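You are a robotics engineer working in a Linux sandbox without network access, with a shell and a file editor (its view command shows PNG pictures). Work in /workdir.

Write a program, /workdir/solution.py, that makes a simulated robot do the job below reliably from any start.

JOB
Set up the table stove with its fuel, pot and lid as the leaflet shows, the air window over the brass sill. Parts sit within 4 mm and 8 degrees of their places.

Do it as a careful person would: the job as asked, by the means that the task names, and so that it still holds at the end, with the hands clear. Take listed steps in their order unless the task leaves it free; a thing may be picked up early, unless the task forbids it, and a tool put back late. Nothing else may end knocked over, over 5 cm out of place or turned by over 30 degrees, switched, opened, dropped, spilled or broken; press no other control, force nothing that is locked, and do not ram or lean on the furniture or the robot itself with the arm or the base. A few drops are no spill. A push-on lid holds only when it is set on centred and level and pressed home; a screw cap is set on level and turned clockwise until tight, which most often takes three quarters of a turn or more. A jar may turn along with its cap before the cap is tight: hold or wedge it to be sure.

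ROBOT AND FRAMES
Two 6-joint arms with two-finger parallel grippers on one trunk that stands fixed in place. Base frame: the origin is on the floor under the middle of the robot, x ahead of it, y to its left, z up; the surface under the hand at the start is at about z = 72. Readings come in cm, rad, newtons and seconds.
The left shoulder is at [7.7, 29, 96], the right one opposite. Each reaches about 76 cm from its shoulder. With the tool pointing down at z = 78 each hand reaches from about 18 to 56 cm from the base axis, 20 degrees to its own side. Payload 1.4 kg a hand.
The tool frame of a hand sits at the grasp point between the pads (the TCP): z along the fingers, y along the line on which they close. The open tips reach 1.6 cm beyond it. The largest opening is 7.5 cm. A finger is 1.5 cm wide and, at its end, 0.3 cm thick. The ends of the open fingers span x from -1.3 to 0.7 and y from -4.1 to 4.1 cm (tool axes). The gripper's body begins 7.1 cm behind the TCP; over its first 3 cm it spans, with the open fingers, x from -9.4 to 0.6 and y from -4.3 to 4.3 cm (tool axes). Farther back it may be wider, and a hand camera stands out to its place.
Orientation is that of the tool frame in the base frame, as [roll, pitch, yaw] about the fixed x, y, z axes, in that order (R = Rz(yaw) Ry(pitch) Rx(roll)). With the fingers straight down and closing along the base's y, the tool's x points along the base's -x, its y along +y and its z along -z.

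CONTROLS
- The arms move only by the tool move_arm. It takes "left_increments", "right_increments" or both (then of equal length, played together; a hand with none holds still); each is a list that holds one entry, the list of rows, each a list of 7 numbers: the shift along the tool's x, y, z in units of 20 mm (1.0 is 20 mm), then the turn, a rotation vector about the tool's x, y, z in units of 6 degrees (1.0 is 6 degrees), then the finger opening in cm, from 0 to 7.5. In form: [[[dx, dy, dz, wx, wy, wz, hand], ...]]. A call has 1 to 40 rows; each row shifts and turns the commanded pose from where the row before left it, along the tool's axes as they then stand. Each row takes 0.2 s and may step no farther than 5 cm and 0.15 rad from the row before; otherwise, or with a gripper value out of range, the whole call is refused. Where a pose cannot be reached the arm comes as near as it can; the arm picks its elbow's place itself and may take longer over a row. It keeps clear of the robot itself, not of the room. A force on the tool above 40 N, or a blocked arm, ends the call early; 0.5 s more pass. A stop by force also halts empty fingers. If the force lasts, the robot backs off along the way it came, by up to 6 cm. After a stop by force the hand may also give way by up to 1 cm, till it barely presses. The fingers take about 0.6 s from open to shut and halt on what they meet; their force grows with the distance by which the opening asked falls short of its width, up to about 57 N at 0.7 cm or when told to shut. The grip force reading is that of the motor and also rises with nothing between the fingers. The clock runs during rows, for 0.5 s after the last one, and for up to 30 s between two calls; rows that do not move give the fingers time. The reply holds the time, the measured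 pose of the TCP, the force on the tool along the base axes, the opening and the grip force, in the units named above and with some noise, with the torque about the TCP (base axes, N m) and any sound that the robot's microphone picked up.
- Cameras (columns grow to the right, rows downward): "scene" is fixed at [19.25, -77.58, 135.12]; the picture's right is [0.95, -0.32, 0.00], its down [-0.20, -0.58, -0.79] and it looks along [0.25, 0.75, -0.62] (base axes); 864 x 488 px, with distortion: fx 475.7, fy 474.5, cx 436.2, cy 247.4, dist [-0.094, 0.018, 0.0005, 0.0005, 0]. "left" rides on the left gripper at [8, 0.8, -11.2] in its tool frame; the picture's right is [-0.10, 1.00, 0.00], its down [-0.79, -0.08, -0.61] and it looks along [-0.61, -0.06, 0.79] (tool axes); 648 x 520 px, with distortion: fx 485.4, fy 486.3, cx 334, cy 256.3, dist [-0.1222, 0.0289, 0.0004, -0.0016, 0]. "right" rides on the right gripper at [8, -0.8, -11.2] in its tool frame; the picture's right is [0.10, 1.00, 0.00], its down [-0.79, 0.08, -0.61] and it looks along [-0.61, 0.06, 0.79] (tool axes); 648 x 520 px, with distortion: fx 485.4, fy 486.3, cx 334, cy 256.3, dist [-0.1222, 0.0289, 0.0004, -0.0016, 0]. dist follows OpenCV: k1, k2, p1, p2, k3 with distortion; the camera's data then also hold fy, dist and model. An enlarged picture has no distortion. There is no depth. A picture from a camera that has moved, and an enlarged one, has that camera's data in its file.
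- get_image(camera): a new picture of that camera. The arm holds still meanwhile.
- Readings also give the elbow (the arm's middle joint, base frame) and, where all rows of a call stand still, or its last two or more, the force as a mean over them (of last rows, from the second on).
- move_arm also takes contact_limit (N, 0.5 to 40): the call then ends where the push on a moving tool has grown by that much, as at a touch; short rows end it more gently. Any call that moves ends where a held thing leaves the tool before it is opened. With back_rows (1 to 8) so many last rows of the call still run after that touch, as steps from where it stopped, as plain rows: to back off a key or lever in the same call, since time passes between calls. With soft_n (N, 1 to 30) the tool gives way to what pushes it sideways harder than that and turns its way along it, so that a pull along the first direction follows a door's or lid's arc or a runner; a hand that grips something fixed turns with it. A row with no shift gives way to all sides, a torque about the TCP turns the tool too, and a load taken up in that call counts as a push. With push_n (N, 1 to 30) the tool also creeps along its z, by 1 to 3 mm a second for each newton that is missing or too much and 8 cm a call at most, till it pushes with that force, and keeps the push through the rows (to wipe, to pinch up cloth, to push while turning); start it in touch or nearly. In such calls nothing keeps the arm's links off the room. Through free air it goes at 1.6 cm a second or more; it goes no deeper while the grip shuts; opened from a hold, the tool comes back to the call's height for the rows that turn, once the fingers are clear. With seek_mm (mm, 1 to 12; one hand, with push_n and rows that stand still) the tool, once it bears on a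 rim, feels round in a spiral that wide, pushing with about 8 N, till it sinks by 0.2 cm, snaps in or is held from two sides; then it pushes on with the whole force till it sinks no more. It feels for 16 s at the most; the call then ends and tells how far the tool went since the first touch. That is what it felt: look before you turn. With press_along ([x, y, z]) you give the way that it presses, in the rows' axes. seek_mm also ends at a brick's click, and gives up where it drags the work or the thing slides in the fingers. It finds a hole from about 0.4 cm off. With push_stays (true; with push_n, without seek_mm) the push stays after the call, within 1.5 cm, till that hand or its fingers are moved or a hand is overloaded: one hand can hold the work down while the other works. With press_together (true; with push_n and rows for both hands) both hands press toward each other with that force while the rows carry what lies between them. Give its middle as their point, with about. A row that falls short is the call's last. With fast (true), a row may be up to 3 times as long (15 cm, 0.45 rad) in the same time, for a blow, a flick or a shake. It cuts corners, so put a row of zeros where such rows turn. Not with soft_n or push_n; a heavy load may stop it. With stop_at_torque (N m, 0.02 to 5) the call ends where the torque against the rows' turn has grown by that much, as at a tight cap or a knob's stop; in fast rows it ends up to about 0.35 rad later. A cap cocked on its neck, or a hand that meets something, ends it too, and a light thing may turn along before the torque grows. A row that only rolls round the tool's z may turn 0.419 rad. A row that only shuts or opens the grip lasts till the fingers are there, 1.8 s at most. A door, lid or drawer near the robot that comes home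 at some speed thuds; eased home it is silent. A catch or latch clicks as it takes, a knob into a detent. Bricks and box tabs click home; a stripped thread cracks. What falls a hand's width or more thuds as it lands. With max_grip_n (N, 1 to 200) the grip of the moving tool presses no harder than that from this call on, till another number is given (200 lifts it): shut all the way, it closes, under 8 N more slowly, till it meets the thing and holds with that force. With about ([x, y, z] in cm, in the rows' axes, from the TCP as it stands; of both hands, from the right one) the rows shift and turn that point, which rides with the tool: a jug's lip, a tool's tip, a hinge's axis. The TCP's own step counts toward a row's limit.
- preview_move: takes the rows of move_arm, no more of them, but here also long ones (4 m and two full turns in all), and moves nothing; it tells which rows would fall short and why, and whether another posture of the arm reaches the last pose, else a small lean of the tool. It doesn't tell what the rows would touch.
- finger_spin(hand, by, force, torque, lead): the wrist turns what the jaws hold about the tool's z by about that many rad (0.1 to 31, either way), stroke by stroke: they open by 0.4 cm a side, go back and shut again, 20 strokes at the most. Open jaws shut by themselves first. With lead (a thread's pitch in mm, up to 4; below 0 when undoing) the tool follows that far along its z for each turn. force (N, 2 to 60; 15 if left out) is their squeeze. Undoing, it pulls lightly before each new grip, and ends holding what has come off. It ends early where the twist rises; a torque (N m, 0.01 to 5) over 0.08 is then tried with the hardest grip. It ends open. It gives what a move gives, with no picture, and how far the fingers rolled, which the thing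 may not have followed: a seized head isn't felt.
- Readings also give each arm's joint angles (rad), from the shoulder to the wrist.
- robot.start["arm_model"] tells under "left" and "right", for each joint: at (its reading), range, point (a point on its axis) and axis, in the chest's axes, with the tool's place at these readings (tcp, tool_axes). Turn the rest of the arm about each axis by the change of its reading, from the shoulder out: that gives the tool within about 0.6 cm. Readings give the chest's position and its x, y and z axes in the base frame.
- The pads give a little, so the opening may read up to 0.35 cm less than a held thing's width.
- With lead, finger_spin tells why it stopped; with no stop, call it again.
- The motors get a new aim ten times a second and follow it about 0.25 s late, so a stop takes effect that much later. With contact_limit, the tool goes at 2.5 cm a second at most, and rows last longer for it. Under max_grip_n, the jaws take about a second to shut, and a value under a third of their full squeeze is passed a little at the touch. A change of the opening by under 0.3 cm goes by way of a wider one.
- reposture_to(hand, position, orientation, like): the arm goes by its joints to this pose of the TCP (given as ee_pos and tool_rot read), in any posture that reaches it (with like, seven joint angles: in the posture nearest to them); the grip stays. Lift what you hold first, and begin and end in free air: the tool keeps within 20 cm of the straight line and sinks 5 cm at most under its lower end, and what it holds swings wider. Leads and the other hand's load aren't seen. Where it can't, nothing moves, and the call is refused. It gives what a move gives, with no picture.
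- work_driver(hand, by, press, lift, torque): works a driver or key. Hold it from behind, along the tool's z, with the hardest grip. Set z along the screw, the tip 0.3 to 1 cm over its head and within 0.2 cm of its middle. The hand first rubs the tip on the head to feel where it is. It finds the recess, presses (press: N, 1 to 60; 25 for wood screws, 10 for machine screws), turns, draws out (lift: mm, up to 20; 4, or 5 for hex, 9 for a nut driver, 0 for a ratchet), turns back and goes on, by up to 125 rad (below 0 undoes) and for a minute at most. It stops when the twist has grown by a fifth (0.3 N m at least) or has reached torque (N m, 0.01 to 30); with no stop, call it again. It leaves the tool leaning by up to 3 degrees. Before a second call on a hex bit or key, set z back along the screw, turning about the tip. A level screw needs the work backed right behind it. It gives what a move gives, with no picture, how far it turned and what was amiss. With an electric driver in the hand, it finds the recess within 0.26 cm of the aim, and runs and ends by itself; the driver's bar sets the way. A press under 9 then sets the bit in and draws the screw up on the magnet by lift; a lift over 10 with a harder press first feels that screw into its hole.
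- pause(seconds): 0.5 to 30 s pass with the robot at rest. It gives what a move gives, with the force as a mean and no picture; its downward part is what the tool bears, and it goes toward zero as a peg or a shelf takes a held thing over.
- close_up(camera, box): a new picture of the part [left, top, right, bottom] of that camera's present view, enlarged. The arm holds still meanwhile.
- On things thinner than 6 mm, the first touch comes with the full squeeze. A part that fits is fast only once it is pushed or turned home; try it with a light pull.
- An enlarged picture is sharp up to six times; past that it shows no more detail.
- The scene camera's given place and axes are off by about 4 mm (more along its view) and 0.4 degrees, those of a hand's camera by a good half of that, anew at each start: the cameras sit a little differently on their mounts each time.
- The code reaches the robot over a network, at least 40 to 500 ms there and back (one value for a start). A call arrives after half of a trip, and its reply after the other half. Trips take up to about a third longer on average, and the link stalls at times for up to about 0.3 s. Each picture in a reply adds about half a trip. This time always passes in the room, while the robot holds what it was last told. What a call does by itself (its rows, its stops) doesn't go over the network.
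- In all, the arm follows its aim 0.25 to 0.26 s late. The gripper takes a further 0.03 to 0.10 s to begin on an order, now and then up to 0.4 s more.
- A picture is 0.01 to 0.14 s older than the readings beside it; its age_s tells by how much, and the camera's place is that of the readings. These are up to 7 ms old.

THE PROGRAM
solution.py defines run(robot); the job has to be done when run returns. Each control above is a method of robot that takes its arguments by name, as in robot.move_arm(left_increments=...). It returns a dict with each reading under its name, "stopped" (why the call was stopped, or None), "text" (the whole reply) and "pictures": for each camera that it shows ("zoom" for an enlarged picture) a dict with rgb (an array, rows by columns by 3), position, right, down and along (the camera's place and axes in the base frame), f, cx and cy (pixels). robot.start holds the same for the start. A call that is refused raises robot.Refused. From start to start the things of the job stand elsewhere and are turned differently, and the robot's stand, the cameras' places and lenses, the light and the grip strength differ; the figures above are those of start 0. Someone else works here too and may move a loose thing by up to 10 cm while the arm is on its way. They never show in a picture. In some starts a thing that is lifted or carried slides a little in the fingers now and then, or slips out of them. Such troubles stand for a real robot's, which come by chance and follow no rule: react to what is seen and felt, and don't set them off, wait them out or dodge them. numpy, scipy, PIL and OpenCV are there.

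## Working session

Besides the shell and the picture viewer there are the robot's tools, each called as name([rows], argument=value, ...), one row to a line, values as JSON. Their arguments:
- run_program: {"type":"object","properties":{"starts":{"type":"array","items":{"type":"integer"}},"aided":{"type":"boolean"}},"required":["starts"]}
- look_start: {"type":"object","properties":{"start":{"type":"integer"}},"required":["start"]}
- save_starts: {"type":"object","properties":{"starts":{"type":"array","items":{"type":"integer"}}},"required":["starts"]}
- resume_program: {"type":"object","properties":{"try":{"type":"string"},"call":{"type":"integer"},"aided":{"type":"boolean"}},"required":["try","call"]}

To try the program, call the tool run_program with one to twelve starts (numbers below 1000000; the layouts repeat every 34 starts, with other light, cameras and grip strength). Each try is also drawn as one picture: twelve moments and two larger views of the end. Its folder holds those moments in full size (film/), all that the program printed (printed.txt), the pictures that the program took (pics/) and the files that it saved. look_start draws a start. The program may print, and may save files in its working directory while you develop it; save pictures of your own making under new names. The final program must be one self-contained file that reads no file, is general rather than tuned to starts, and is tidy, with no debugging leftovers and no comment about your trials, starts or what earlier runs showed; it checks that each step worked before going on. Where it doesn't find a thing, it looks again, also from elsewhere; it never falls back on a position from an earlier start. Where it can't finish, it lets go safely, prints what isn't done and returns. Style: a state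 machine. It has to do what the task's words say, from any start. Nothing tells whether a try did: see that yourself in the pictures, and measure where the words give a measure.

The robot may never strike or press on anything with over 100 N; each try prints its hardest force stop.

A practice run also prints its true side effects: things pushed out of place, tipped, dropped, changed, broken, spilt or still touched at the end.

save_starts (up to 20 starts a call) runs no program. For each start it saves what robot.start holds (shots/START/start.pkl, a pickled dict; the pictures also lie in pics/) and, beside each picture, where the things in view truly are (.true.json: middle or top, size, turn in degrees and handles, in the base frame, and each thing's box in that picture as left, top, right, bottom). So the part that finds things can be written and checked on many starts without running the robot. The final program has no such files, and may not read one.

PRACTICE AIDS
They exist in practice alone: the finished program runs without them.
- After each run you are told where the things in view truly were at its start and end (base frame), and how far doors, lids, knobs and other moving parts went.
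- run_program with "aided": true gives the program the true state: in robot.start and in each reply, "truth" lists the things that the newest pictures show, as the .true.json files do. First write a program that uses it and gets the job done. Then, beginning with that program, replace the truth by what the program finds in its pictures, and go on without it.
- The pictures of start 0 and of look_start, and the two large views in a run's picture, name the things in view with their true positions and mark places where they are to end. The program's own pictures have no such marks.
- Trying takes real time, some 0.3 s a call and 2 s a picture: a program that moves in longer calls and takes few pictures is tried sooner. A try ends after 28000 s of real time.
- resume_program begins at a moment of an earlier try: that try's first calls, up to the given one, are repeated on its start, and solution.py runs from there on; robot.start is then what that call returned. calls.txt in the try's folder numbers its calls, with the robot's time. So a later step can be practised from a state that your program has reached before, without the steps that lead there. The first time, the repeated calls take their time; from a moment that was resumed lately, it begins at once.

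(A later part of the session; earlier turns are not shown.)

```bash
cd /workdir; cat dev/src/0_head.py dev/src/a_kin.py dev/src/b_shape.py
```

```text
"""Sets up the table stove as its leaflet shows: pan, cup, tablet, stove, trivet, pot and lid.

The parts are found by fitting their edges to the pictures. A Kalman filter keeps their poses, and
with them the errors of the arms and cameras. For each part a state machine finds it, plans a grip,
carries it over its seat, lines it up under the eye of the other hand, lowers it and checks it.
Lengths are in cm, angles in rad.
"""
import itertools
from dataclasses import dataclass
from enum import Enum, auto
from functools import cached_property

import cv2
import numpy as np
from scipy.spatial import ConvexHull
from scipy.spatial.transform import Rotation

# --------------------------------------------------------------------------------------
# Poses (4 x 4 matrices, cm and rad)
# --------------------------------------------------------------------------------------

X, Y, Z = np.eye(3)
DEG = np.pi / 180


def pose(rot=None, pos=(0, 0, 0)):
    out = np.eye(4)
    if rot is not None:
        out[:3, :3] = rot
    out[:3, 3] = pos
    return out


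def turn(vector):
    return cv2.Rodrigues(np.asarray(vector, float))[0]


def turn_vector(rot):
    return Rotation.from_matrix(rot).as_rotvec()


def shift(vector):
    return pose(None, vector)


def upright(x, y, z, yaw):
    return pose(turn(Z * yaw), (x, y, z))


def inverse(frame):
    return np.linalg.inv(frame)


def apply(frame, points):
    return np.asarray(points) @ frame[:3, :3].T + frame[:3, 3]


def nudge(step):
    return pose(turn(step[3:]), step[:3])


def difference(first, second):
    """The shift and turn from one pose to another, in the axes of the first."""
    rel = inverse(first) @ second
    return np.r_[rel[:3, 3], turn_vector(rel[:3, :3])]


def adjoint(frame):
    """Carries a small shift and turn out of the axes of this pose into those of its parent."""
    rot = frame[:3, :3]
    return np.block([[rot, np.cross(frame[:3, 3], rot.T).T], [np.zeros((3, 3)), rot]])


def yaw_of(frame):
    return np.arctan2(frame[1, 0] - frame[0, 1], frame[0, 0] + frame[1, 1])


def lean_of(frame):
    return np.arccos(np.clip(frame[2, 2], -1, 1))


def wrap(angle, period=2 * np.pi):
    return (angle + period / 2) % period - period / 2


def unit(vectors):
    return vectors / (np.linalg.norm(vectors, axis=-1, keepdims=True) + 1e-12)


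def length(vectors):
    return np.linalg.norm(vectors, axis=-1)


def ring(radius, height, count=16):
    angles = 2 * np.pi * np.arange(count) / count
    return np.c_[radius * np.cos(angles), radius * np.sin(angles), np.full(count, height)]


def grid(xs, ys, zs):
    return np.array(list(itertools.product(xs, ys, zs)), float)


def spread(sideways, upward, lean, yaw):
    """The covariance of a pose with these standard deviations."""
    return np.diag(np.array([sideways, sideways, upward, lean, lean, yaw]) ** 2)


# --------------------------------------------------------------------------------------
# Arm kinematics. Joints: base yaw, shoulder, elbow, wrist pitch, wrist swing, roll
# --------------------------------------------------------------------------------------

SHOULDER_OUT, UPPER_ARM, FOREARM, WRIST_DROP = 2.0, 26.4, np.array([24.5, 6.0]), 7.4
TCP_FROM_WRIST = np.array([4.4, 0.0, 16.63])
TOOL_DOWN = np.diag([-1.0, 1.0, -1.0])
JOINT_SLOTS = [0, 1, 3, 4, 5, 6]


class Kinematics:
    def __init__(self, model, chest):
        self.origin = np.array([*model["point"][0][:2], model["point"][1][2]]) + np.round(chest, 1)
        self.sign = np.sign(model["axis"][0][2])
        self.limits = np.array(model["range"])[JOINT_SLOTS]

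    def frames(self, q):
        """Points on the six joint axes, their directions, and the tool's pose."""
        base = turn(Z * self.sign * q[0])
        shoulder = self.origin + base @ X * SHOULDER_OUT
        elbow = shoulder + base @ turn(Y * q[1]) @ Z * UPPER_ARM
        knuckle = elbow + base @ turn(Y * (q[1] + q[2] - np.pi / 2)) @ [FOREARM[0], 0, FOREARM[1]]
        pitched = base @ turn(Y * (q[1] + q[2] + q[3] - np.pi))
        wrist = knuckle - pitched @ Z * WRIST_DROP
        swung = pitched @ turn(-X * self.sign * (q[4] - np.pi / 2))
        rot = swung @ turn(-Z * self.sign * q[5]) @ TOOL_DOWN
        points = np.array([self.origin, shoulder, elbow, knuckle, wrist, wrist])
        axes = np.array([Z * self.sign, base @ Y, base @ Y, base @ Y,
                         -self.sign * pitched @ X, -self.sign * swung @ Z])
        return points, axes, pose(rot, wrist + rot @ TCP_FROM_WRIST)

    def forward(self, q):
        return self.frames(q)[2]

    def jacobian(self, q):
        """Shift of the TCP and turn of the tool (base axes) for each joint."""
        points, axes, tool = self.frames(q)
        return np.vstack([np.cross(axes, tool[:3, 3] - points).T, axes.T])

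    def screws(self, q):
        """The same for the point that rides with the tool and now lies at the base frame's origin."""
        points, axes, _ = self.frames(q)
        return np.vstack([np.cross(points, axes).T, axes.T])

    def solve(self, tools):
        """Joint angles for one tool pose or a stack of them; NaN where out of reach."""
        rot = tools[..., :3, :3] @ TOOL_DOWN
        wrist = tools[..., :3, 3] - tools[..., :3, :3] @ TCP_FROM_WRIST - self.origin
        yaw = np.arctan2(wrist[..., 1], wrist[..., 0])
        cos, sin = np.cos(yaw)[..., None], np.sin(yaw)[..., None]
        outward = cos * rot[..., 0, :] + sin * rot[..., 1, :]
        sideways = cos * rot[..., 1, :] - sin * rot[..., 0, :]
        pitch = np.arctan2(outward[..., 2], rot[..., 2, 2])
        swing = -np.arcsin(np.clip(sideways[..., 2], -1, 1))
        roll = np.arctan2(sideways[..., 0], sideways[..., 1])
        out = length(wrist[..., :2]) - SHOULDER_OUT + WRIST_DROP * np.sin(pitch)
        up = wrist[..., 2] + WRIST_DROP * np.cos(pitch)
        forearm = length(FOREARM)
        with np.errstate(invalid="ignore"):
            bend = np.arccos((out ** 2 + up ** 2 - UPPER_ARM ** 2 - forearm ** 2) / (2 * UPPER_ARM * forearm))
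        shoulder = np.arctan2(out, up) - np.arctan2(forearm * np.sin(bend), UPPER_ARM + forearm * np.cos(bend))
        elbow = bend + np.arctan2(FOREARM[1], FOREARM[0])
        return np.stack([self.sign * yaw, shoulder, elbow, pitch + np.pi - shoulder - elbow,
                         np.pi / 2 - self.sign * swing, -self.sign * roll], axis=-1)

    def margin(self, q):
        """How far (rad) the joints stay from their ends and the elbow from being straight."""
        low = self.limits[:, 0].copy()
        low[2] = 0.45
        room = np.minimum(q - low, self.limits[:, 1] - q).min(axis=-1)
        return np.where(np.isnan(room), -1.0, room)

    def strain(self, q):
        """A cost that grows toward the ends of the joints' ranges, and is infinite at them."""
        margin = self.margin(q)
        return np.where(margin > 0.08, 4 * np.exp(-margin / 0.2) + 0.3 * (q[..., 4] - np.pi / 2) ** 2, np.inf)


def tool_pose(point, heading, tilt, bank=0.0):
    """The tool with its camera behind `heading` and its fingers leaning that way by `tilt`."""
    return pose(turn(Z * heading) @ turn(X * bank) @ turn(-Y * tilt) @ TOOL_DOWN, point)


# --------------------------------------------------------------------------------------
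# Solids and the edges they show to a camera
# --------------------------------------------------------------------------------------

EDGE_SPACING = 0.35
SIDE_NORMALS = ring(1, 0)
ROOF_NORMALS = np.vstack([ring(np.cos(angle), np.sin(angle)) for angle in (30 * DEG, 60 * DEG)] + [Z])


class Convex:
    """A convex solid, given by its corners; its edges are rounded by `radius`."""

    def __init__(self, corners, radius=0.0):
        self.corners, self.radius = np.asarray(corners, float), radius
        self.planes = np.unique(np.round(ConvexHull(self.corners).equations, 6) + 0.0, axis=0)

    def distance(self, points):
        return (points @ self.planes[:, :3].T + self.planes[:, 3]).max(axis=-1)

    def hides(self, eye, points, grow=0.0):
        start = self.planes[:, :3] @ eye + self.planes[:, 3] - grow
        slope = (points - eye) @ self.planes[:, :3].T
        crossing = -start / np.where(np.abs(slope) < 1e-9, 1e-9, slope)
        enter = np.where(slope <= -1e-9, crossing, 0).max(axis=1)
        leave = np.where(slope > -1e-9, crossing, 1).min(axis=1)
        return np.maximum(enter, 0) < np.minimum(leave, 1)

    def edges(self):
        """Rows of point, the two face normals, the rounding, and whether it shows as a crease."""
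        on_plane = np.abs(self.corners @ self.planes[:, :3].T + self.planes[:, 3]) < 1e-4
        rows = []
        for i, j in itertools.combinations(range(len(self.planes)), 2):
            ends = self.corners[on_plane[:, i] & on_plane[:, j]]
            if len(ends) == 2:
                count = max(1, int(round(length(ends[1] - ends[0]) / EDGE_SPACING)))
                rows += [np.r_[ends[0] + (ends[1] - ends[0]) * (k + 0.5) / count,
                               self.planes[i, :3], self.planes[j, :3], self.radius, 1] for k in range(count)]
        return np.array(rows)

    def outline(self, eye):
        return np.zeros((0, 3)), np.zeros((0, 3)), np.zeros((0, 3))


def solid(corners, quarter=0, radius=0.0):
    return Convex(np.array(corners, float) @ np.round(turn(Z * quarter * np.pi / 2)).T, radius)


def block(xs, ys, zs, quarter=0, radius=0.0):
    return solid(grid(xs, ys, zs), quarter, radius)


class Lathe:
    """A solid of revolution; the profile runs counter-clockwise in (radius, height)."""

    def __init__(self, profile, smooth=()):
        self.profile, self.smooth = np.array(profile, float), smooth
        self.steps = np.roll(self.profile, -1, axis=0) - self.profile
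        self.normals = unit(np.c_[self.steps[:, 1], -self.steps[:, 0]])

    def distance(self, points):
        flat = np.stack([length(points[..., :2]), points[..., 2]], axis=-1)[..., None, :]
        rel = flat - self.profile
        along = np.clip((rel * self.steps).sum(-1) / (self.steps ** 2).sum(-1), 0, 1)
        gap = length(rel - along[..., None] * self.steps).min(axis=-1)
        rise = np.where(self.steps[:, 1] == 0, 1e-12, self.steps[:, 1])
        level = rel[..., 1] / rise
        crossings = ((level >= 0) & (level < 1) & (level * self.steps[:, 0] > rel[..., 0])).sum(axis=-1)
        return np.where(crossings % 2 == 1, -gap, gap)

    def hides(self, eye, points, grow=0.0):
        ray, hidden = points - eye, np.zeros(len(points), bool)
        for (radius, height), (out, up) in zip(self.profile, self.steps):
            if abs(up) < 1e-6:
                t = (height - eye[2]) / (ray[:, 2] + 1e-12)
                reached = length(eye[:2] + t[:, None] * ray[:, :2])
                hidden |= (t > 0) & (t < 1) & (np.abs(reached - radius - out / 2) < abs(out) / 2 + grow)
                continue
            start, rate = radius + out / up * (eye[2] - height), out / up * ray[:, 2]
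            a = (ray[:, :2] ** 2).sum(1) - rate ** 2 + 1e-12
            b = ray[:, :2] @ eye[:2] - start * rate
            square = b * b - a * (eye[:2] @ eye[:2] - start ** 2)
            for sign in (-1, 1):
                t = (-b + sign * np.sqrt(np.maximum(square, 0))) / a
                level = (eye[2] + t * ray[:, 2] - height) / up
                hidden |= (square > 0) & (t > 0) & (t < 1) & (level >= 0) & (level <= 1)
        return hidden

    def edges(self):
        rows = []
        for i, (radius, height) in enumerate(self.profile):
            if radius > 0:
                count = int(np.clip(2 * np.pi * radius / EDGE_SPACING * 1.3, 16, 110))
                angle = 2 * np.pi * (np.arange(count) + 0.5) / count
                radial = np.c_[np.cos(angle), np.sin(angle), 0 * angle]
                sides = [radial * out + Z * up for out, up in self.normals[[i - 1, i]]]
                rows.append(np.c_[radial * radius + Z * height, sides[0], sides[1],
                                  np.zeros(count), np.full(count, i not in self.smooth)])
        return np.vstack(rows)

    def outline(self, eye):
        """Points, directions and outward normals where the round walls turn away from the eye."""
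        rows = []
        for (radius, height), step, (out, up) in zip(self.profile, self.steps, self.normals):
            cos = (out * radius + up * (height - eye[2])) / (out * length(eye[:2]) + 1e-9)
            if out < 0.2 or abs(cos) >= 1:
                continue
            count = max(1, int(round(length(step) / EDGE_SPACING * 1.3)))
            for sign in (-1, 1):
                angle = np.arctan2(eye[1], eye[0]) + sign * np.arccos(cos)
                radial = np.array([np.cos(angle), np.sin(angle), 0])
                direction = radial * step[0] + Z * step[1]
                rows += [np.r_[radial * radius + Z * height + direction * (k + 0.5) / count,
                               unit(direction), radial * out + Z * up] for k in range(count)]
        rows = np.array(rows).reshape(-1, 9)
        return rows[:, :3], rows[:, 3:6], rows[:, 6:]


class Shape:
    """A union of solids, standing on z = 0."""

    def __init__(self, solids):
        self.solids = solids
        rows = []
        for piece in solids:
            row = piece.edges()
            others = [other for other in solids if other is not piece]
            if others:
                # Where solids meet, an edge is buried, flush, or turned into an inside corner.
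                first, second = row[:, 3:6], row[:, 6:9]
                cos = (first * second).sum(1)[:, None]
                past = unit(first - cos * second), unit(second - cos * first)
                filled = [np.min([other.distance(row[:, :3] + 0.02 * way) for other in others], axis=0) < 0
                          for way in (first + second, 0.5 * first - past[1], 0.5 * second - past[0],
                                      past[0] - 0.1 * second, past[1] - 0.1 * first)]
                corner = filled[0] & (filled[1] != filled[2])
                row[corner, 9] = 0
                row[corner & filled[1], 3:6] *= -1
                row[corner & filled[2], 6:9] *= -1
                row = row[corner | ~np.any(filled, axis=0)]
            rows.append(row)
        self.rows = np.vstack(rows)
        self.points = self.rows[:, :3]
        self.height = self.points[:, 2].max()
        self.radius = length(self.points[:, :2]).max()
        self.middle = (self.points.min(axis=0) + self.points.max(axis=0)) / 2
        self.half_size = self.points.max(axis=0) - self.middle
        self.extent = length(self.points - self.middle).max()

    def distance(self, points):
        """How far the points lie outside; for those well away, a lower bound."""
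        gap = length(np.maximum(np.abs(points - self.middle) - self.half_size, 0))
        near = gap < 5
        if near.any():
            exact = np.min([piece.distance(points[near]) for piece in self.solids], axis=0)
            gap[near] = np.where(gap[near] > 0, np.maximum(gap[near], exact), exact)
        return gap

    def roof(self, points, grow):
        """How far the points must rise to leave the shape's hull, grown by `grow`."""
        sides, roofs = ((self.points @ normals.T).max(axis=0) + grow[..., None] - points @ normals.T
                        for normals in (SIDE_NORMALS, ROOF_NORMALS))
        return np.where(sides.min(axis=-1) > 0, (roofs / ROOF_NORMALS[:, 2]).min(axis=-1), 0)

    def hides(self, eye, points, grow=0.0):
        hidden = passes_through(eye, points, self.middle[None], self.extent + grow)
        if hidden.any():
            hidden[hidden] = np.any([piece.hides(eye, points[hidden], grow) for piece in self.solids], axis=0)
        return hidden

    def edges_from(self, eye):
        """Points and directions of the edges that the eye can see."""
        first, second = self.rows[:, 3:6], self.rows[:, 6:9]
        sight = unit(eye - self.points)
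        facing = (first * sight).sum(1)[:, None], (second * sight).sum(1)[:, None]
        contour = facing[0] * facing[1] < 0
        outward = unit(np.where(contour, first * np.abs(facing[1]) + second * np.abs(facing[0]), first + second))
        probe = self.points + 0.02 * unit(first + second)
        point = self.points + self.rows[:, 9:10] * (outward - first - second)
        keep = contour[:, 0] | (self.rows[:, 10] > 0) & (facing[0][:, 0] > 0)
        found = [(point[keep], unit(np.cross(first, second))[keep], probe[keep])]
        for piece in self.solids:
            point, direction, outward = piece.outline(eye)
            found.append((point, direction, point + 0.02 * outward))
        point, direction, probe = (np.concatenate(column) for column in zip(*found))
        seen = ~self.hides(eye, probe + 0.02 * unit(eye - probe))
        return point[seen], direction[seen]


def passes_through(eye, points, centres, radii):
    """Whether the line from the eye to each point meets one of these balls."""
    rays, centres = points - eye, centres - eye
    squared = (rays ** 2).sum(1)[:, None]
    along = rays @ centres.T
    share = np.clip(along / squared, 0, 1)
    return ((centres ** 2).sum(1) - 2 * share * along + share ** 2 * squared < radii ** 2).any(axis=1)
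```

```bash
cd /workdir; cat dev/src/c_view.py dev/src/d_arm.py
```

```text
# --------------------------------------------------------------------------------------
# Pictures, and the fit of a shape's edges to one
# --------------------------------------------------------------------------------------

DIRECTIONS = 8
HALF_CONTRAST = 0.03


def camera_pose(picture):
    axes = np.array([picture["right"], picture["down"], picture["along"]]).T
    return pose(Rotation.from_matrix(axes).as_matrix(), picture["position"])


class View:
    """A picture without its lens distortion."""

    def __init__(self, picture):
        rgb = np.ascontiguousarray(picture["rgb"])
        self.f, self.centre = picture["f"], np.array([picture["cx"], picture["cy"]])
        self.valid = np.ones(rgb.shape[:2], np.uint8)
        if picture.get("dist") is not None:
            border = 24
            lens = np.array([[self.f, 0, self.centre[0]], [0, picture["fy"], self.centre[1]], [0, 0, 1]])
            self.centre = self.centre + border
            ideal = np.array([[self.f, 0, self.centre[0]], [0, self.f, self.centre[1]], [0, 0, 1]])
            size = (rgb.shape[1] + 2 * border, rgb.shape[0] + 2 * border)
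            maps = cv2.initUndistortRectifyMap(lens, np.array(picture["dist"], float), None, ideal, size, cv2.CV_32FC1)
            rgb = cv2.remap(rgb, *maps, cv2.INTER_CUBIC, borderMode=cv2.BORDER_REPLICATE)
            self.valid = cv2.remap(self.valid, *maps, cv2.INTER_NEAREST)
        self.valid = cv2.erode(self.valid, np.ones((5, 5), np.uint8), borderValue=0) > 0
        self.tone = cv2.GaussianBlur(np.log(rgb.astype(np.float32) + 25), (0, 0), 0.7)
        self.told = camera_pose(picture)

    def project(self, spots):
        return spots[..., :2] / np.maximum(spots[..., 2:], 0.5) * self.f + self.centre

    def indices(self, spots):
        """Rows and columns of these points in the camera's axes. The picture's rim is never valid."""
        pixels = np.clip(self.project(spots) + 0.5, 0, np.array(self.valid.shape[::-1]) - 1).astype(int)
        return pixels[..., 1], pixels[..., 0]

    def shows(self, spots):
        return self.valid[self.indices(spots)] & (spots[..., 2] > 1)

    @cached_property
    def edge_maps(self):
        """For ever coarser cells: whether an edge of each direction passes nearby, less the clutter around."""
        dx, dy = cv2.Sobel(self.tone, -1, 1, 0, scale=1 / 8), cv2.Sobel(self.tone, -1, 0, 1, scale=1 / 8)
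        cos, sin = (dx * dx - dy * dy).sum(-1), 2 * (dx * dy).sum(-1)
        power = np.hypot(cos, sin) + 1e-9
        strength = self.valid * power / (power + HALF_CONTRAST ** 2)
        angles = np.arange(DIRECTIONS, dtype=np.float32) * np.float32(2 * np.pi / DIRECTIONS)
        agreement = (cos / power)[..., None] * np.cos(angles) + (sin / power)[..., None] * np.sin(angles)
        layer = np.clip(2.2 * agreement - 1, 0, 1) * strength[..., None]
        maps = []
        for _ in range(6):
            layer = cv2.dilate(layer, np.ones((3, 3)) if not maps else np.ones((2, 2)))
            near = cv2.GaussianBlur(layer, (0, 0), 0.9)
            maps.append(near - 0.6 * cv2.blur(near, (11, 11)))
            layer = np.ascontiguousarray(np.pad(layer, ((0, 1), (0, 1), (0, 0)), "edge")[1::2, 1::2])
        return maps

    def contrast(self, pixels, normals, reach):
        """How fast the colour changes along each normal, at whole pixels out to `reach` both ways."""
        steps = np.arange(-reach - 1, reach + 2)[None, :, None] * normals[:, None, :]
        along = normals[:, ::-1] * [1.5, -1.5]
        profile = 0
        for side in (-1, 0, 1):
            spots = ((pixels + side * along)[:, None, :] + steps).astype(np.float32)
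            profile = profile + cv2.remap(self.tone, spots[..., 0], spots[..., 1], cv2.INTER_LINEAR,
                                          borderMode=cv2.BORDER_REPLICATE) / 3
        return length(profile[:, 2:] - profile[:, :-2]) / 2


def image_edges(view, relative, points, directions):
    """Pixels and normals of edge points, and how a small move of the shape shifts them along the normals."""
    spots, along = apply(relative, points), directions @ relative[:3, :3].T
    pixels = view.project(spots)
    normals = unit((view.project(spots + 0.01 * along) - pixels)[:, ::-1] * [1, -1])
    depth = np.maximum(spots[:, 2:], 0.5)
    push = np.c_[normals, -(normals * spots[:, :2]).sum(1) / depth[:, 0]] * view.f / depth @ relative[:3, :3]
    return pixels, normals, np.c_[push, np.cross(points, push)]


def contrast_peaks(contrast, most=6):
    """Offsets (pixels) and weights of the strongest edges along each normal."""
    left, middle, right = contrast[:, :-2], contrast[:, 1:-1], contrast[:, 2:]
    strength = np.where((middle > left) & (middle >= right), middle ** 2, 0)
    offset = np.arange(middle.shape[1]) - (middle.shape[1] - 1) / 2
    offset = offset + np.clip(0.5 * (left - right) / (left - 2 * middle + right - 1e-9), -0.5, 0.5)
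    best = np.argsort(-strength, axis=1)[:, :most]
    strength = np.take_along_axis(strength, best, 1)
    return np.take_along_axis(offset, best, 1), strength / (strength + HALF_CONTRAST ** 2)


@dataclass
class Match:
    """A shape's pose in a camera's axes, and what the picture says for it."""
    pose: np.ndarray
    score: float = 0.0
    share: float = 0.0
    weight: np.ndarray = None
    pull: np.ndarray = None


class EdgeFit:
    """Fits a shape to a view. `hidden` tells which points in the camera's axes other things cover.

    With a `box`, only the edges inside it count.
    """

    FEWEST_POINTS = 14

    def __init__(self, view, shape, hidden, box=None):
        self.view, self.shape, self.hidden, self.box = view, shape, hidden, box

    def visible(self, relative):
        points, directions = self.shape.edges_from(inverse(relative)[:3, 3])
        spots = apply(relative, points)
        seen = self.view.shows(spots)
        if self.box:
            seen &= np.all((points > self.box[0]) & (points < self.box[1]), axis=1)
        seen[seen] = ~self.hidden(spots[seen])
        return points[seen], directions[seen], seen.mean() if seen.any() else 0.0

    def match(self, start, doubt):
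        """The best pose near `start`, which has the covariance `doubt`."""
        points, directions, share = self.visible(start)
        if len(points) < self.FEWEST_POINTS:
            return Match(start, share=share)
        pick = np.linspace(0, len(points) - 1, min(len(points), 150)).astype(int)
        result = Match(self.search(start, doubt, points[pick], directions[pick]))
        for widths in ((2.0, 1.6, 1.3, 1.0), (1.3, 1.0, 1.0, 1.0)):
            result = self.refine(result.pose, start, np.linalg.inv(doubt), widths)
        return result

    def search(self, start, doubt, points, directions):
        """Lets a swarm of poses climb from the coarse edge maps to the fine ones."""
        random, root = np.random.default_rng(0), np.linalg.cholesky(doubt)
        _, normals, slopes = image_edges(self.view, start, points, directions)
        bins = np.round(np.arctan2(normals[:, 1], normals[:, 0]) * DIRECTIONS / np.pi).astype(int) % DIRECTIONS
        effect = root.T @ slopes.T @ slopes @ root / len(points)
        coarsest = int(np.clip(np.log2(np.sqrt(np.trace(effect)) / 2 + 1e-9), 0, len(self.view.edge_maps) - 1))
        swarm, scatter = np.zeros((1, 6)), 1.3 * np.eye(6)
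        for level in (coarsest, *range(coarsest, -1, -1), 0):
            count = 1500 if len(swarm) == 1 else 600
            young = swarm[random.integers(len(swarm), size=count)] + random.normal(size=(count, 6)) @ scatter.T
            swarm = np.vstack([swarm, young])
            steps = swarm @ root.T
            turns = start[:3, :3] @ Rotation.from_rotvec(steps[:, 3:]).as_matrix()
            rows, columns = self.view.indices(points @ turns.transpose(0, 2, 1) + apply(start, steps[:, :3])[:, None])
            scores = self.view.edge_maps[level][rows >> level, columns >> level, bins].mean(axis=1)
            swarm = swarm[np.argsort(0.002 * (swarm ** 2).sum(1) - scores)[:25]]
            scatter = np.linalg.cholesky(np.linalg.inv(np.eye(6) + effect / (0.6 * 2 ** level) ** 2))
        return start @ nudge(root @ swarm[0])

    def refine(self, relative, start, firmness, widths):
        """Draws the edge points to the nearby peaks of contrast."""
        points, directions, share = self.visible(relative)
        if len(points) < self.FEWEST_POINTS:
            return Match(relative, share=share)
        pixels, normals, slopes = image_edges(self.view, relative, points, directions)
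        blur = np.maximum(0.9, 0.025 * self.view.f / apply(relative, points)[:, 2:])
        reach = int(4 + 5 * np.median(blur))
        offsets, weights = contrast_peaks(self.view.contrast(pixels, normals, reach))
        home, step = difference(relative, start), np.zeros(6)
        for width in widths:
            votes = weights * np.exp(-0.5 * ((offsets - slopes @ step[:, None]) / (width * blur)) ** 2)
            votes /= (votes.sum(1, keepdims=True) + 0.1) * (width * blur) ** 2 * max(1, len(points) / 60)
            weight, pull = slopes.T @ (slopes * votes.sum(1, keepdims=True)), slopes.T @ (votes * offsets).sum(1)
            step = np.linalg.solve(weight + firmness, pull + firmness @ home)
        hits = (weights * np.exp(-0.5 * ((offsets - slopes @ step[:, None]) / (1.3 * blur)) ** 2)).max(axis=1)
        chance = np.minimum(1, weights.sum(1) * 1.3 * blur[:, 0] * np.sqrt(2 * np.pi) / (2 * reach - 1))
        return Match(relative @ nudge(step), (hits - 0.5 * chance).mean(), share, weight, pull - weight @ step)


# --------------------------------------------------------------------------------------
# The robot's body, as solids for what it hides and as balls for what it may touch
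# --------------------------------------------------------------------------------------

OPEN = 7.5
FINGER = np.array([(1.6, 0.45, -0.8, 0.27), (-1.45, 0.7, -2.95, 0.6), (-5.2, 0.7, -5.4, 2.17),
                   (-6.4, 0.7, -7.0, 2.7)])  # cross-sections: z, near x, far x, thickness
PALM = Shape([block((-9.4, 1.0), (-6, 6), (-10, -6.4))])
TRUNK = [(Shape([block((-8, 15.5), (-43, 43), (79.6, 85.2))]), np.eye(4)),
         *((Shape([Lathe([(0, 0), (3.8, 0), (3.8, 17), (0, 17)])]), shift((7.7, y, 85))) for y in (-29, 29))]
GUARDED = np.array([(x, side * y, z, radius) for side in (-1, 1) for x, y, z, radius in (
    (-0.2, 3, 0.8, 2.0), (-1.7, 3.5, -3.9, 4.0), (-8.2, 4.9, -5.5, 2.4), (-7.8, 4.7, -9, 2.6), (-4.5, 0, -13, 3.6),
    (8.5, 0.5, -11.9, 2.5))])  # balls round the hand, which the robot keeps off its trunk


def finger_solids(width, sections=FINGER):
    return [Convex([(x, side * (width / 2 + y), z) for z, near, far, thickness in pair
                    for x in (near, far) for y in (0, thickness)])
            for side in (-1, 1) for pair in zip(sections, sections[1:])]


def finger_outline(width):
    """The fingers with only those edges that stand out against the background."""
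    shape = Shape(finger_solids(width, FINGER[:3]))
    shape.rows = shape.rows[shape.points[:, 2] > FINGER[2, 0] + 0.2] * np.r_[np.ones(10), 0]
    shape.points = shape.rows[:, :3]
    return shape


def hand_balls(width):
    """Rows of centre and radius, in the tool's axes."""
    balls = []
    for z in (1.4, 0.6, -0.4, -1.5, -2.8, -4.2, -5.8):
        near, far, thickness = (np.interp(-z, -FINGER[:, 0], column) for column in FINGER.T[1:])
        balls += [(x, side * (width + thickness) / 2, z, thickness / 2)
                  for x in np.linspace(far + thickness / 2, near - thickness / 2, 4) for side in (-1, 1)]
    balls += [(x, y, -8.3, 2) for x in (-8, -4.4, -0.8) for y in (-4, -1.3, 1.3, 4)]
    balls += [(-4.4, 0, z, 3.6) for z in (-12, -15)] + [(x, 0, -12.5, 1.3) for x in (0.5, 3, 5.5)]
    return np.array(balls + [(8.5, 0, -11.9, 2.7)])


def moved(frame, balls):
    return np.c_[apply(frame, balls[:, :3]), balls[:, 3]]


def link_balls(kin, q):
    points = kin.frames(q)[0]
    centres = np.vstack([np.linspace(points[i], points[i + 1], count) for i, count in ((1, 7), (2, 7), (3, 3))])
    return np.c_[centres, np.full(len(centres), 5.0)]


# --------------------------------------------------------------------------------------
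# One arm: moves in joint space, with the friction and the load's sag led ahead
# --------------------------------------------------------------------------------------

STIFFNESS = np.array([80.0, 80.0, 80.0, 10.0, 10.0, 10.0])
DEAD_BAND = np.array([0.007, 0.026, 0.019, 0.021, 0.019, 0.015])
SCATTER = np.diag(np.array([0.003, 0.006, 0.006, 0.007, 0.006, 0.005]) ** 2)
WIND_UP = np.array([0.45, 0.05, 0.05, 0.045, 0.13, 0.09])


class Interrupted(Exception):
    """A move did not go as it was told."""


class Arm:
    """Its angles `q` are those of the joint readings, which differ from the true ones by a few degrees."""

    def __init__(self, robot, side):
        self.robot, self.side = robot, side
        self.kin = Kinematics(robot.start["arm_model"][side], robot.start["chest position"])
        self.friction, self.doubt = np.ones(6), None
        self.opening, self.weight, self.weight_at = OPEN, 0.0, np.zeros(3)
        self.command, self.aim = self.motor_angles(robot.start), None
        self.read(robot.start)

    def motor_angles(self, reply):
        """The joint readings, sharpened by the finer reading of the TCP."""
        q = np.array(reply[self.side + "_joint angles"])[JOINT_SLOTS]
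        tool, lever = self.kin.forward(q), self.kin.jacobian(q)[:3]
        gain = lever.T @ np.linalg.inv(lever @ lever.T + np.eye(3) * (0.012 / 0.0006) ** 2)
        return q + gain @ (reply[self.side + "_ee_pos"] - tool[:3, 3])

    def band(self, q):
        """How far each joint trails its command. The shoulder's friction grows with its load."""
        reach = length(self.kin.frames(q)[0][4, :2] - self.kin.origin[:2])
        return DEAD_BAND * self.friction * np.r_[1, reach / 40, np.ones(4)]

    def read(self, reply):
        self.motors = self.motor_angles(reply)
        self.q = self.motors - WIND_UP * np.clip(self.command - self.motors, -1.5 * DEAD_BAND, 1.5 * DEAD_BAND)
        self.width = reply[self.side + "_width"]

    def rest(self, q, push=0.0):
        """The command under which the joints at q bear no friction, and press down with `push` newtons."""
        jacobian, lever = self.kin.jacobian(q), self.kin.forward(q)[:3, :3] @ self.weight_at
        return q + (self.weight - push) * np.r_[Z, np.cross(lever, Z)] @ jacobian / 100 / STIFFNESS

    def send(self, commands, **options):
        rows, aim, self.aim = [], self.kin.forward(self.command), None
        for command in commands:
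            goal = self.kin.forward(command)
            step = difference(aim, goal)
            for left in range(int(max(length(step[:3]) / 4.5, length(step[3:]) / 0.14)) + 1, 0, -1):
                step = difference(aim, goal) / left
                aim = aim @ nudge(step)
                rows.append([*(step[:3] / 2), *(step[3:] / (6 * DEG)), self.opening])
        for first in range(0, len(rows), 40):
            reply = self.robot.move_arm(**{self.side + "_increments": [rows[first:first + 40]]}, **options)
            trouble = reply["stopped"] or next((reply[key] for key in reply if "out of reach" in key), None)
            self.command = self.motor_angles(reply) if trouble else commands[-1]
            self.read(reply)
            if trouble:
                self.set_doubt(np.diag(self.band(self.q) ** 2))
                raise Interrupted(trouble)

    def set_doubt(self, scatter):
        """Rows only add to the commanded pose, so an error in it stays with all later ones."""
        self.doubt = self.kin.screws(self.q) @ scatter @ self.kin.screws(self.q).T

    def learn(self, miss):
        """Takes the miss of a move through free air as a hint of where the motors really aim."""
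        screws = self.kin.screws(self.q)
        doubt = np.linalg.solve(screws, np.linalg.solve(screws, self.doubt).T)
        gain = doubt @ np.linalg.inv(doubt + SCATTER)
        self.command = self.command + gain @ miss
        self.set_doubt(doubt - gain @ doubt + SCATTER / 50)

    def follow(self, path, relax=True, push=0.0):
        """Runs the joints through `path`, one entry a row, each led by its dead band."""
        at, way, commands = self.q if self.aim is None else self.aim, np.zeros(6), []
        for q in path:
            moves = np.abs(q - at) > np.where(way * (q - at) > 0, 0, 0.002)
            at, way = np.where(moves, q, at), np.where(moves, np.sign(q - at), way)
            commands.append(self.rest(at, push) + way * self.band(at))
        self.send(commands + commands[-1:] * 2 + [self.rest(at)] * relax)
        self.aim = None if relax else at

    def travel(self, path, speed):
        """Follows a path through free air at `speed` cm a row, easing in and out."""
        path = np.vstack([self.q, path])
        points = np.array([self.kin.forward(q)[:3, 3] for q in path])
        rows = np.maximum(length(np.diff(points, axis=0)) / speed, np.abs(np.diff(path, axis=0)).max(1) * 30 / speed)
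        marks = np.r_[0, np.cumsum(rows + 1e-6)]
        times = np.linspace(0, 1, int(1.3 * marks[-1]) + 4)[1:]
        times = marks[-1] * (times - 0.8 * np.sin(2 * np.pi * times) / (2 * np.pi))
        self.follow(np.array([np.interp(times, marks, column) for column in path.T]).T)
        miss = difference(self.kin.forward(self.q), self.kin.forward(path[-1]))
        if length(miss[:3]) > 3.0 or length(miss[3:]) > 10 * DEG:
            raise Interrupted(f"the {self.side} arm is held up")
        if marks[-1] > 2.5:
            self.learn(np.clip(self.q - path[-1], -2 * DEAD_BAND, 2 * DEAD_BAND))

    def relax(self):
        self.send([self.rest(self.q)])

    def grip(self, opening, force=200):
        self.opening = float(np.clip(opening, 0, OPEN))
        self.send([self.command] * 4, max_grip_n=force)

    def tune(self):
        """Rocks the joints in free air, to learn their dead bands and where the motors really aim."""
        centre, swing = self.rest(self.q), 2 * self.band(self.q)
        self.send([centre + swing * share for share in (-0.5, -1, -1, 0, 0.4, 0.6, 0.8, 1, 1, 1)])
        high = self.motors
        self.send([centre - swing * share for share in (0, 0.4, 0.6, 0.8, 1, 1, 1)])
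        self.friction = np.clip(self.friction * (1.75 - 0.75 * (high - self.motors) / swing), 0.6, 1.5)
        self.command = self.rest((high + self.motors) / 2) - swing
        self.set_doubt(2 * SCATTER)
        self.relax()
```

```bash
cd /workdir; cat dev/src/e_parts.py dev/src/f_belief.py
```

```text
# --------------------------------------------------------------------------------------
# The parts. Each stands on z = 0; the base's sill and the stove's window look along -y
# --------------------------------------------------------------------------------------

TABLE = 72.0


def base_shape():
    frame = [(6.1, 1.6), (6.97, 1.6), (6.97, 2.25), (6.28, 2.25), (6.1, 2.05)]
    return Shape([block((-8.8, 8.8), (-8.8, 8.8), (0.1, 1.6), radius=0.2),
                  *(solid([(side * out, out, z) for out, z in frame for side in (-1, 1)], k) for k in range(4)),
                  block((-1.8, 1.8), (-6.07, -4.84), (1.6, 2.8), radius=0.08),
                  Lathe([(0, 1.6), (0.48, 1.6), (0.48, 4.25), (0.28, 4.7), (0, 4.7)], smooth=(2,))])


def stove_shape():
    solids = [block((-6, -2.03), (-6, -4.8), (0, 3.05)), block((2.03, 4.8), (-6, -4.8), (0, 3.05))]
    for k in range(4):
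        solids.append(block((-6, 4.8), (-6, -4.8), (0 if k else 3.05, 7.4), k))
        for end, side in ((-6, -1), (4.8, 1)):
            merlon = [(end, 7.4), (end, 8.2), (side * 0.58, 8.2), (side * 0.42, 8.04), (side * 0.42, 7.4)]
            solids.append(solid([(x, y, z) for x, z in merlon for y in (-6, -4.8)], k))
    return Shape(solids)


@dataclass
class Looks:
    """How to tell a thing in a picture. Colours are brightness, blueness and greenness against the table's."""
    colour: tuple
    tolerance: tuple
    patch: np.ndarray           # points that show this colour, however the thing is turned
    surround: np.ndarray        # points that do not
    yaws: tuple = (0,)          # turns to try, in degrees
    mark: tuple = None          # corners of a box round the edges that only its front has
    mark_points: int = 0        # so many of those edges' points have to be in view


@dataclass
class Hold:
    """How to grip a part."""
    spots: list                 # where the pads meet it: (x, y, heading of the tool, bank of the jaws)
    tip: float                  # height of the finger tips
    width: float
    force: float
    weight: float
    tilts: tuple = (-30, 45)    # degrees by which the fingers may lean


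@dataclass
class Seat:
    """Where a part belongs on its support: the heights of its foot, and the turns at which it fits."""
    support: str
    rest: float
    entry: float                # from here down, the support guides it
    yaws: tuple
    guide: float                # radius of the edge that has to go in


@dataclass
class Part:
    shape: Shape
    looks: Looks
    hold: Hold = None
    seat: Seat = None


ANY_YAW, QUARTERS = tuple(range(0, 360, 15)), (0, 90, 180, 270)


def across(headings):
    return [(0, 0, heading * DEG, 0) for heading in headings]


def by_wall(radius, bearings, flare=0.0):
    return [(radius * np.cos(bearing * DEG), radius * np.sin(bearing * DEG), (bearing + side * 90) * DEG, side * flare)
            for bearing in bearings for side in (-1, 1)]


def rings(*circles):
    return np.vstack([ring(radius, height) for radius, height in circles])


def leaflet_face(ups, sideways):
    return np.array([(15 * up, y, 26.5 * up) for up in ups for y in sideways])


PARTS = {
    "base": Part(
        base_shape(),
        Looks((-0.24, 0.73, -0.08), (0.25, 0.16, 0.06), rings((3.5, 1.6), (7.9, 1.6)), ring(13, 0), (0, 30, 60),
              ((-1.9, -6.2, 2.3), (1.9, -4.7, 2.9)), 14)),
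    "pan": Part(
        Shape([Lathe([(0.55, 0), (4.4, 0), (4.4, 0.78), (4.15, 0.78), (4.15, 0.27), (1.3, 0.27), (1.3, 1.8),
                      (0.55, 1.8)])]),
        Looks((0.38, 0.47, -0.08), (0.4, 0.22, 0.05), rings((2.6, 0.4), (3.8, 0.5)), ring(5.5, 0.3)),
        Hold(across(ANY_YAW), 0.65, 2.6, 30, 1.3), Seat("base", 1.6, 4.7, ANY_YAW, 0.55)),
    "cup": Part(
        Shape([Lathe([(0, 0), (1.6, 0), (1.6, 1.76), (2.45, 1.76), (2.45, 3.1), (2.24, 3.1), (2.04, 2.9),
                      (2.04, 2.0), (0, 2.0)])]),
        Looks((-0.1, -0.25, 0.09), (0.45, 0.27, 0.06), rings((1, 2.6), (2, 2.8)), ring(4, 2)),
        Hold(across(ANY_YAW), 1.4, 4.9, 30, 1.3), Seat("pan", 1.8, 3.1, ANY_YAW, 0.55)),
    "tablet": Part(
        Shape([Lathe([(0, 0), (1.9, 0), (1.9, 1.3), (1.88, 2.3), (1.78, 2.4), (0, 2.4)], smooth=(3,))]),
        Looks((0.26, 1.1, 0.01), (0.3, 0.17, 0.08), rings((0.7, 2.3), (1.5, 2.2)), ring(3.2, 2)),
        Hold(across(ANY_YAW), 1.25, 3.8, 20, 0.4), Seat("cup", 2.0, 3.1, ANY_YAW, 1.9)),
    "stove": Part(
        stove_shape(),
        Looks((0.07, 0.42, -0.01), (0.35, 0.18, 0.04), rings((5.5, 7.8), (5.5, 4)), ring(10.5, 4), (0, 30, 60),
              ((-2.2, -6.1, -0.1), (2.2, -4.7, 3.2)), 32),
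        Hold(by_wall(5.4, QUARTERS), 5.3, 1.2, 200, 3.3, (-10, 45)), Seat("base", 1.6, 2.8, (0,), 6.0)),
    "trivet": Part(
        Shape([Lathe([(2.24, 0), (2.88, 0), (2.88, 1.6), (2.43, 1.6), (2.24, 1.4)]),
               *(block((2.6, 6.3), (-0.36, 0.36), (0, 1.6), k, 0.1) for k in range(4))]),
        Looks((-0.62, 0.62, -0.08), (0.27, 0.17, 0.06), ring(2.55, 1.1, 32), rings((0.5, 0.8), (5, 0.8)), (0, 30, 60)),
        Hold(across((45, 135, 225, 315)), 0.4, 5.76, 40, 1.9, (-15, 45)), Seat("stove", 7.4, 8.2, QUARTERS, 5.4)),
    "pot": Part(
        Shape([Lathe([(0, 0), (2.1, 0), (2.1, 0.6), (3.8, 0.6), (5.78, 1.27), (6.6, 2.68), (6.8, 5.7), (6.4, 5.7),
                      (6.25, 2.8), (5.5, 1.57), (3.8, 0.9), (0, 0.9)], smooth=(3, 4, 5, 8, 9, 10))]),
        Looks((-0.73, 0.69, -0.07), (0.3, 0.17, 0.06), rings((3, 4), (6, 4.5)), ring(8.5, 3.5)),
        Hold(by_wall(6.53, ANY_YAW, 3.5 * DEG), 3.4, 0.5, 200, 3.4, (-10, 45)), Seat("trivet", 1.0, 1.6, ANY_YAW, 2.1)),
    "lid": Part(
        Shape([Lathe([(0, 0), (6.2, 0), (6.2, 0.78), (7.1, 0.78), (7.1, 1.6), (0, 1.6)]),
               block((-5.5, 5.5), (-0.7, 0.7), (1.6, 3.8), radius=0.08)]),
        Looks((-0.17, 0.32, -0.1), (0.22, 0.16, 0.04), rings((3, 1.6), (6.3, 1.5)), ring(8.5, 1),
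              (0, 30, 60, 90, 120, 150)),
        Hold([(x, 0, heading, 0) for x in (0, -1.5, 1.5, -3, 3) for heading in (0, np.pi)], 2.0, 1.4, 200, 1.1, (-30, 75)),
        Seat("pot", 4.92, 5.7, (0, 180), 6.2)),
    "leaflet": Part(
        Shape([solid([(x + thick, y, z) for x, z in ((0, 0), (15, 26.5)) for thick in (0, 0.3) for y in (-21, 21)])]),
        Looks((0.38, 0.65, -0.03), (0.3, 0.16, 0.06), leaflet_face((0.06, 0.25, 0.5, 0.9), (-19, -12, -4, 4, 12, 19)),
              np.vstack([leaflet_face((0.1, 0.3, 0.5), (-24, 24)), grid((-2.5,), range(-18, 19, 6), (0,))]),
              (-20, 0, 20))),
}
ORDER = [name for name, part in PARTS.items() if part.seat]


# --------------------------------------------------------------------------------------
# What is known of the poses of the parts, the cameras and the arms: one Kalman filter
# --------------------------------------------------------------------------------------

JOINT_ERROR = np.array([1.2, 1.0, 1.5, 2.5, 2.0, 1.5]) * DEG     # the same in every posture
JOINT_DRIFT = np.array([0.25, 0.25, 0.3, 0.4, 0.35, 0.35]) * DEG  # changes with the posture
MODEL_ERROR = 0.025

ANYWHERE = spread(10, 0.02, 0.002, 0.5)
IN_HAND = spread(0.25, 0.2, 0.04, 0.04)
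SET_DOWN = spread(0.2, 0.15, 0.025, 0.04)
PUSHED = spread(0.5, 0.001, 0.0001, 0.07)


@dataclass
class Estimate:
    """A pose, and how it changes with the filter's unknowns."""
    pose: np.ndarray
    slope: np.ndarray

    def __matmul__(self, other):
        return Estimate(self.pose @ other.pose, adjoint(inverse(other.pose)) @ self.slope + other.slope)

    def inverse(self):
        return Estimate(inverse(self.pose), -adjoint(self.pose) @ self.slope)


class Belief:
    """A tree of poses. A thing's parent is the room (None), a hand ("left", "right") or a part."""

    def __init__(self, arms, pictures):
        self.arms, self.links, self.parents = arms, {}, {}
        self.errors = {(side, kind): np.zeros(6) for side in arms for kind in ("fixed", "drift")}
        self.anchors = {side: arm.q for side, arm in arms.items()}
        names = [*self.errors, *(camera + " camera" for camera in pictures), *PARTS]
        self.slots = {name: slice(6 * i, 6 * i + 6) for i, name in enumerate(names)}
        self.cov = np.zeros((6 * len(names), 6 * len(names)))
        self.attach("scene camera", None, camera_pose(pictures["scene"]), spread(0.45, 0.7, 0.008, 0.008))
        for side, arm in arms.items():
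            mount = inverse(arm.kin.forward(arm.motors)) @ camera_pose(pictures[side])
            self.attach(side + " camera", side, mount, spread(0.25, 0.3, 0.005, 0.005))
            self.loosen((side, "fixed"), np.diag(JOINT_ERROR ** 2))
            self.loosen((side, "drift"), np.diag(JOINT_DRIFT ** 2))
        self.told = dict(self.links)

    def attach(self, name, parent, link, doubt):
        self.parents[name], self.links[name] = parent, link
        self.transform(name, np.zeros((6, 6)))
        self.loosen(name, doubt)

    def hand_over(self, name, parent, doubt):
        """Gives a part another parent without moving it."""
        self.attach(name, parent, inverse(self.pose(parent)) @ self.pose(name), doubt)

    def loosen(self, name, doubt):
        self.cov[self.slots[name], self.slots[name]] += doubt

    def transform(self, name, matrix):
        self.cov[self.slots[name]] = matrix @ self.cov[self.slots[name]]
        self.cov[:, self.slots[name]] = self.cov[:, self.slots[name]] @ matrix.T

    def turn_about_z(self, name, angle):
        self.links[name] = self.links[name] @ upright(0, 0, 0, angle)
        self.transform(name, adjoint(upright(0, 0, 0, -angle)))

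    def memory(self, side, q):
        return np.exp(-length(q - self.anchors[side]) / 1.2)

    def offset(self, side, q):
        """True joint angles less their readings."""
        return self.errors[side, "fixed"] + self.errors[side, "drift"] * self.memory(side, q)[..., None]

    def true_angles(self, side):
        return self.arms[side].q + self.offset(side, self.arms[side].q)

    def readings(self, side, q):
        """The readings at which the joints truly stand at q."""
        return q - self.offset(side, q - self.offset(side, q))

    def catch_up(self):
        """Forgets as much of the arms' drift as their moves have outdated."""
        for side, arm in self.arms.items():
            kept = 0.98 * self.memory(side, arm.q)
            self.errors[side, "drift"] *= kept
            self.transform((side, "drift"), kept * np.eye(6))
            self.loosen((side, "drift"), (1 - kept ** 2) * np.diag(JOINT_DRIFT ** 2))
            self.anchors[side] = arm.q

    def estimate(self, name):
        slope = np.zeros((6, len(self.cov)))
        if name is None:
            return Estimate(np.eye(4), slope)
        if name in self.arms:
            kin, q = self.arms[name].kin, self.true_angles(name)
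            tool = kin.forward(q)
            for kind in ("fixed", "drift"):
                slope[:, self.slots[name, kind]] = np.kron(np.eye(2), tool[:3, :3].T) @ kin.jacobian(q)
            return Estimate(tool, slope)
        slope[:, self.slots[name]] = np.eye(6)
        return self.estimate(self.parents[name]) @ Estimate(self.links[name], slope)

    def pose(self, name):
        return self.estimate(name).pose

    def doubt(self, estimate):
        return estimate.slope @ self.cov @ estimate.slope.T

    def viewpoint(self, camera, view):
        """The camera's estimate for one picture, which may be an enlarged part of its view."""
        name, told = camera + " camera", self.told[camera + " camera"]
        if camera in self.arms:
            told = self.arms[camera].kin.forward(self.arms[camera].motors) @ told
        return self.estimate(name) @ Estimate(inverse(told) @ view.told, np.zeros((6, len(self.cov))))

    def seen_from(self, camera, view, name):
        return self.viewpoint(camera, view).inverse() @ self.estimate(name)

    def update(self, camera, view, name, match, extent):
        """Takes in a match, allowing for a shape that is a little larger, smaller or askew."""
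        eye = inverse(match.pose)[:3, 3]
        error = spread(1, 1, 2 / extent, 1 / extent)
        error[:3, :3] += np.outer(eye, eye) / extent ** 2
        damping = np.linalg.inv(np.eye(6) + match.weight @ error * MODEL_ERROR ** 2)
        weight, done = damping @ match.weight, np.zeros(len(self.cov))
        for _ in range(3):
            seen = self.seen_from(camera, view, name)
            gain = self.cov @ seen.slope.T @ np.linalg.inv(np.eye(6) + weight @ self.doubt(seen))
            step = gain @ (damping @ match.pull + weight @ (difference(seen.pose, match.pose) + seen.slope @ done))
            for key in self.errors:
                self.errors[key] += (step - done)[self.slots[key]]
            for key in self.links:
                self.links[key] = self.links[key] @ nudge((step - done)[self.slots[key]])
            done = step
        self.cov -= gain @ weight @ seen.slope @ self.cov
        self.cov = (self.cov + self.cov.T) / 2

    def things(self):
        return {name: self.pose(name) for name in PARTS if name in self.links}

    def held_by(self, side):
        return next((name for name in PARTS if self.parents.get(name) == side), None)

    def body(self, side, q=None):
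        """The balls of an arm and its hand, as they stand or at these angles."""
        arm, q = self.arms[side], self.true_angles(side) if q is None else q
        return np.vstack([link_balls(arm.kin, q), moved(arm.kin.forward(q), hand_balls(arm.width))])
```

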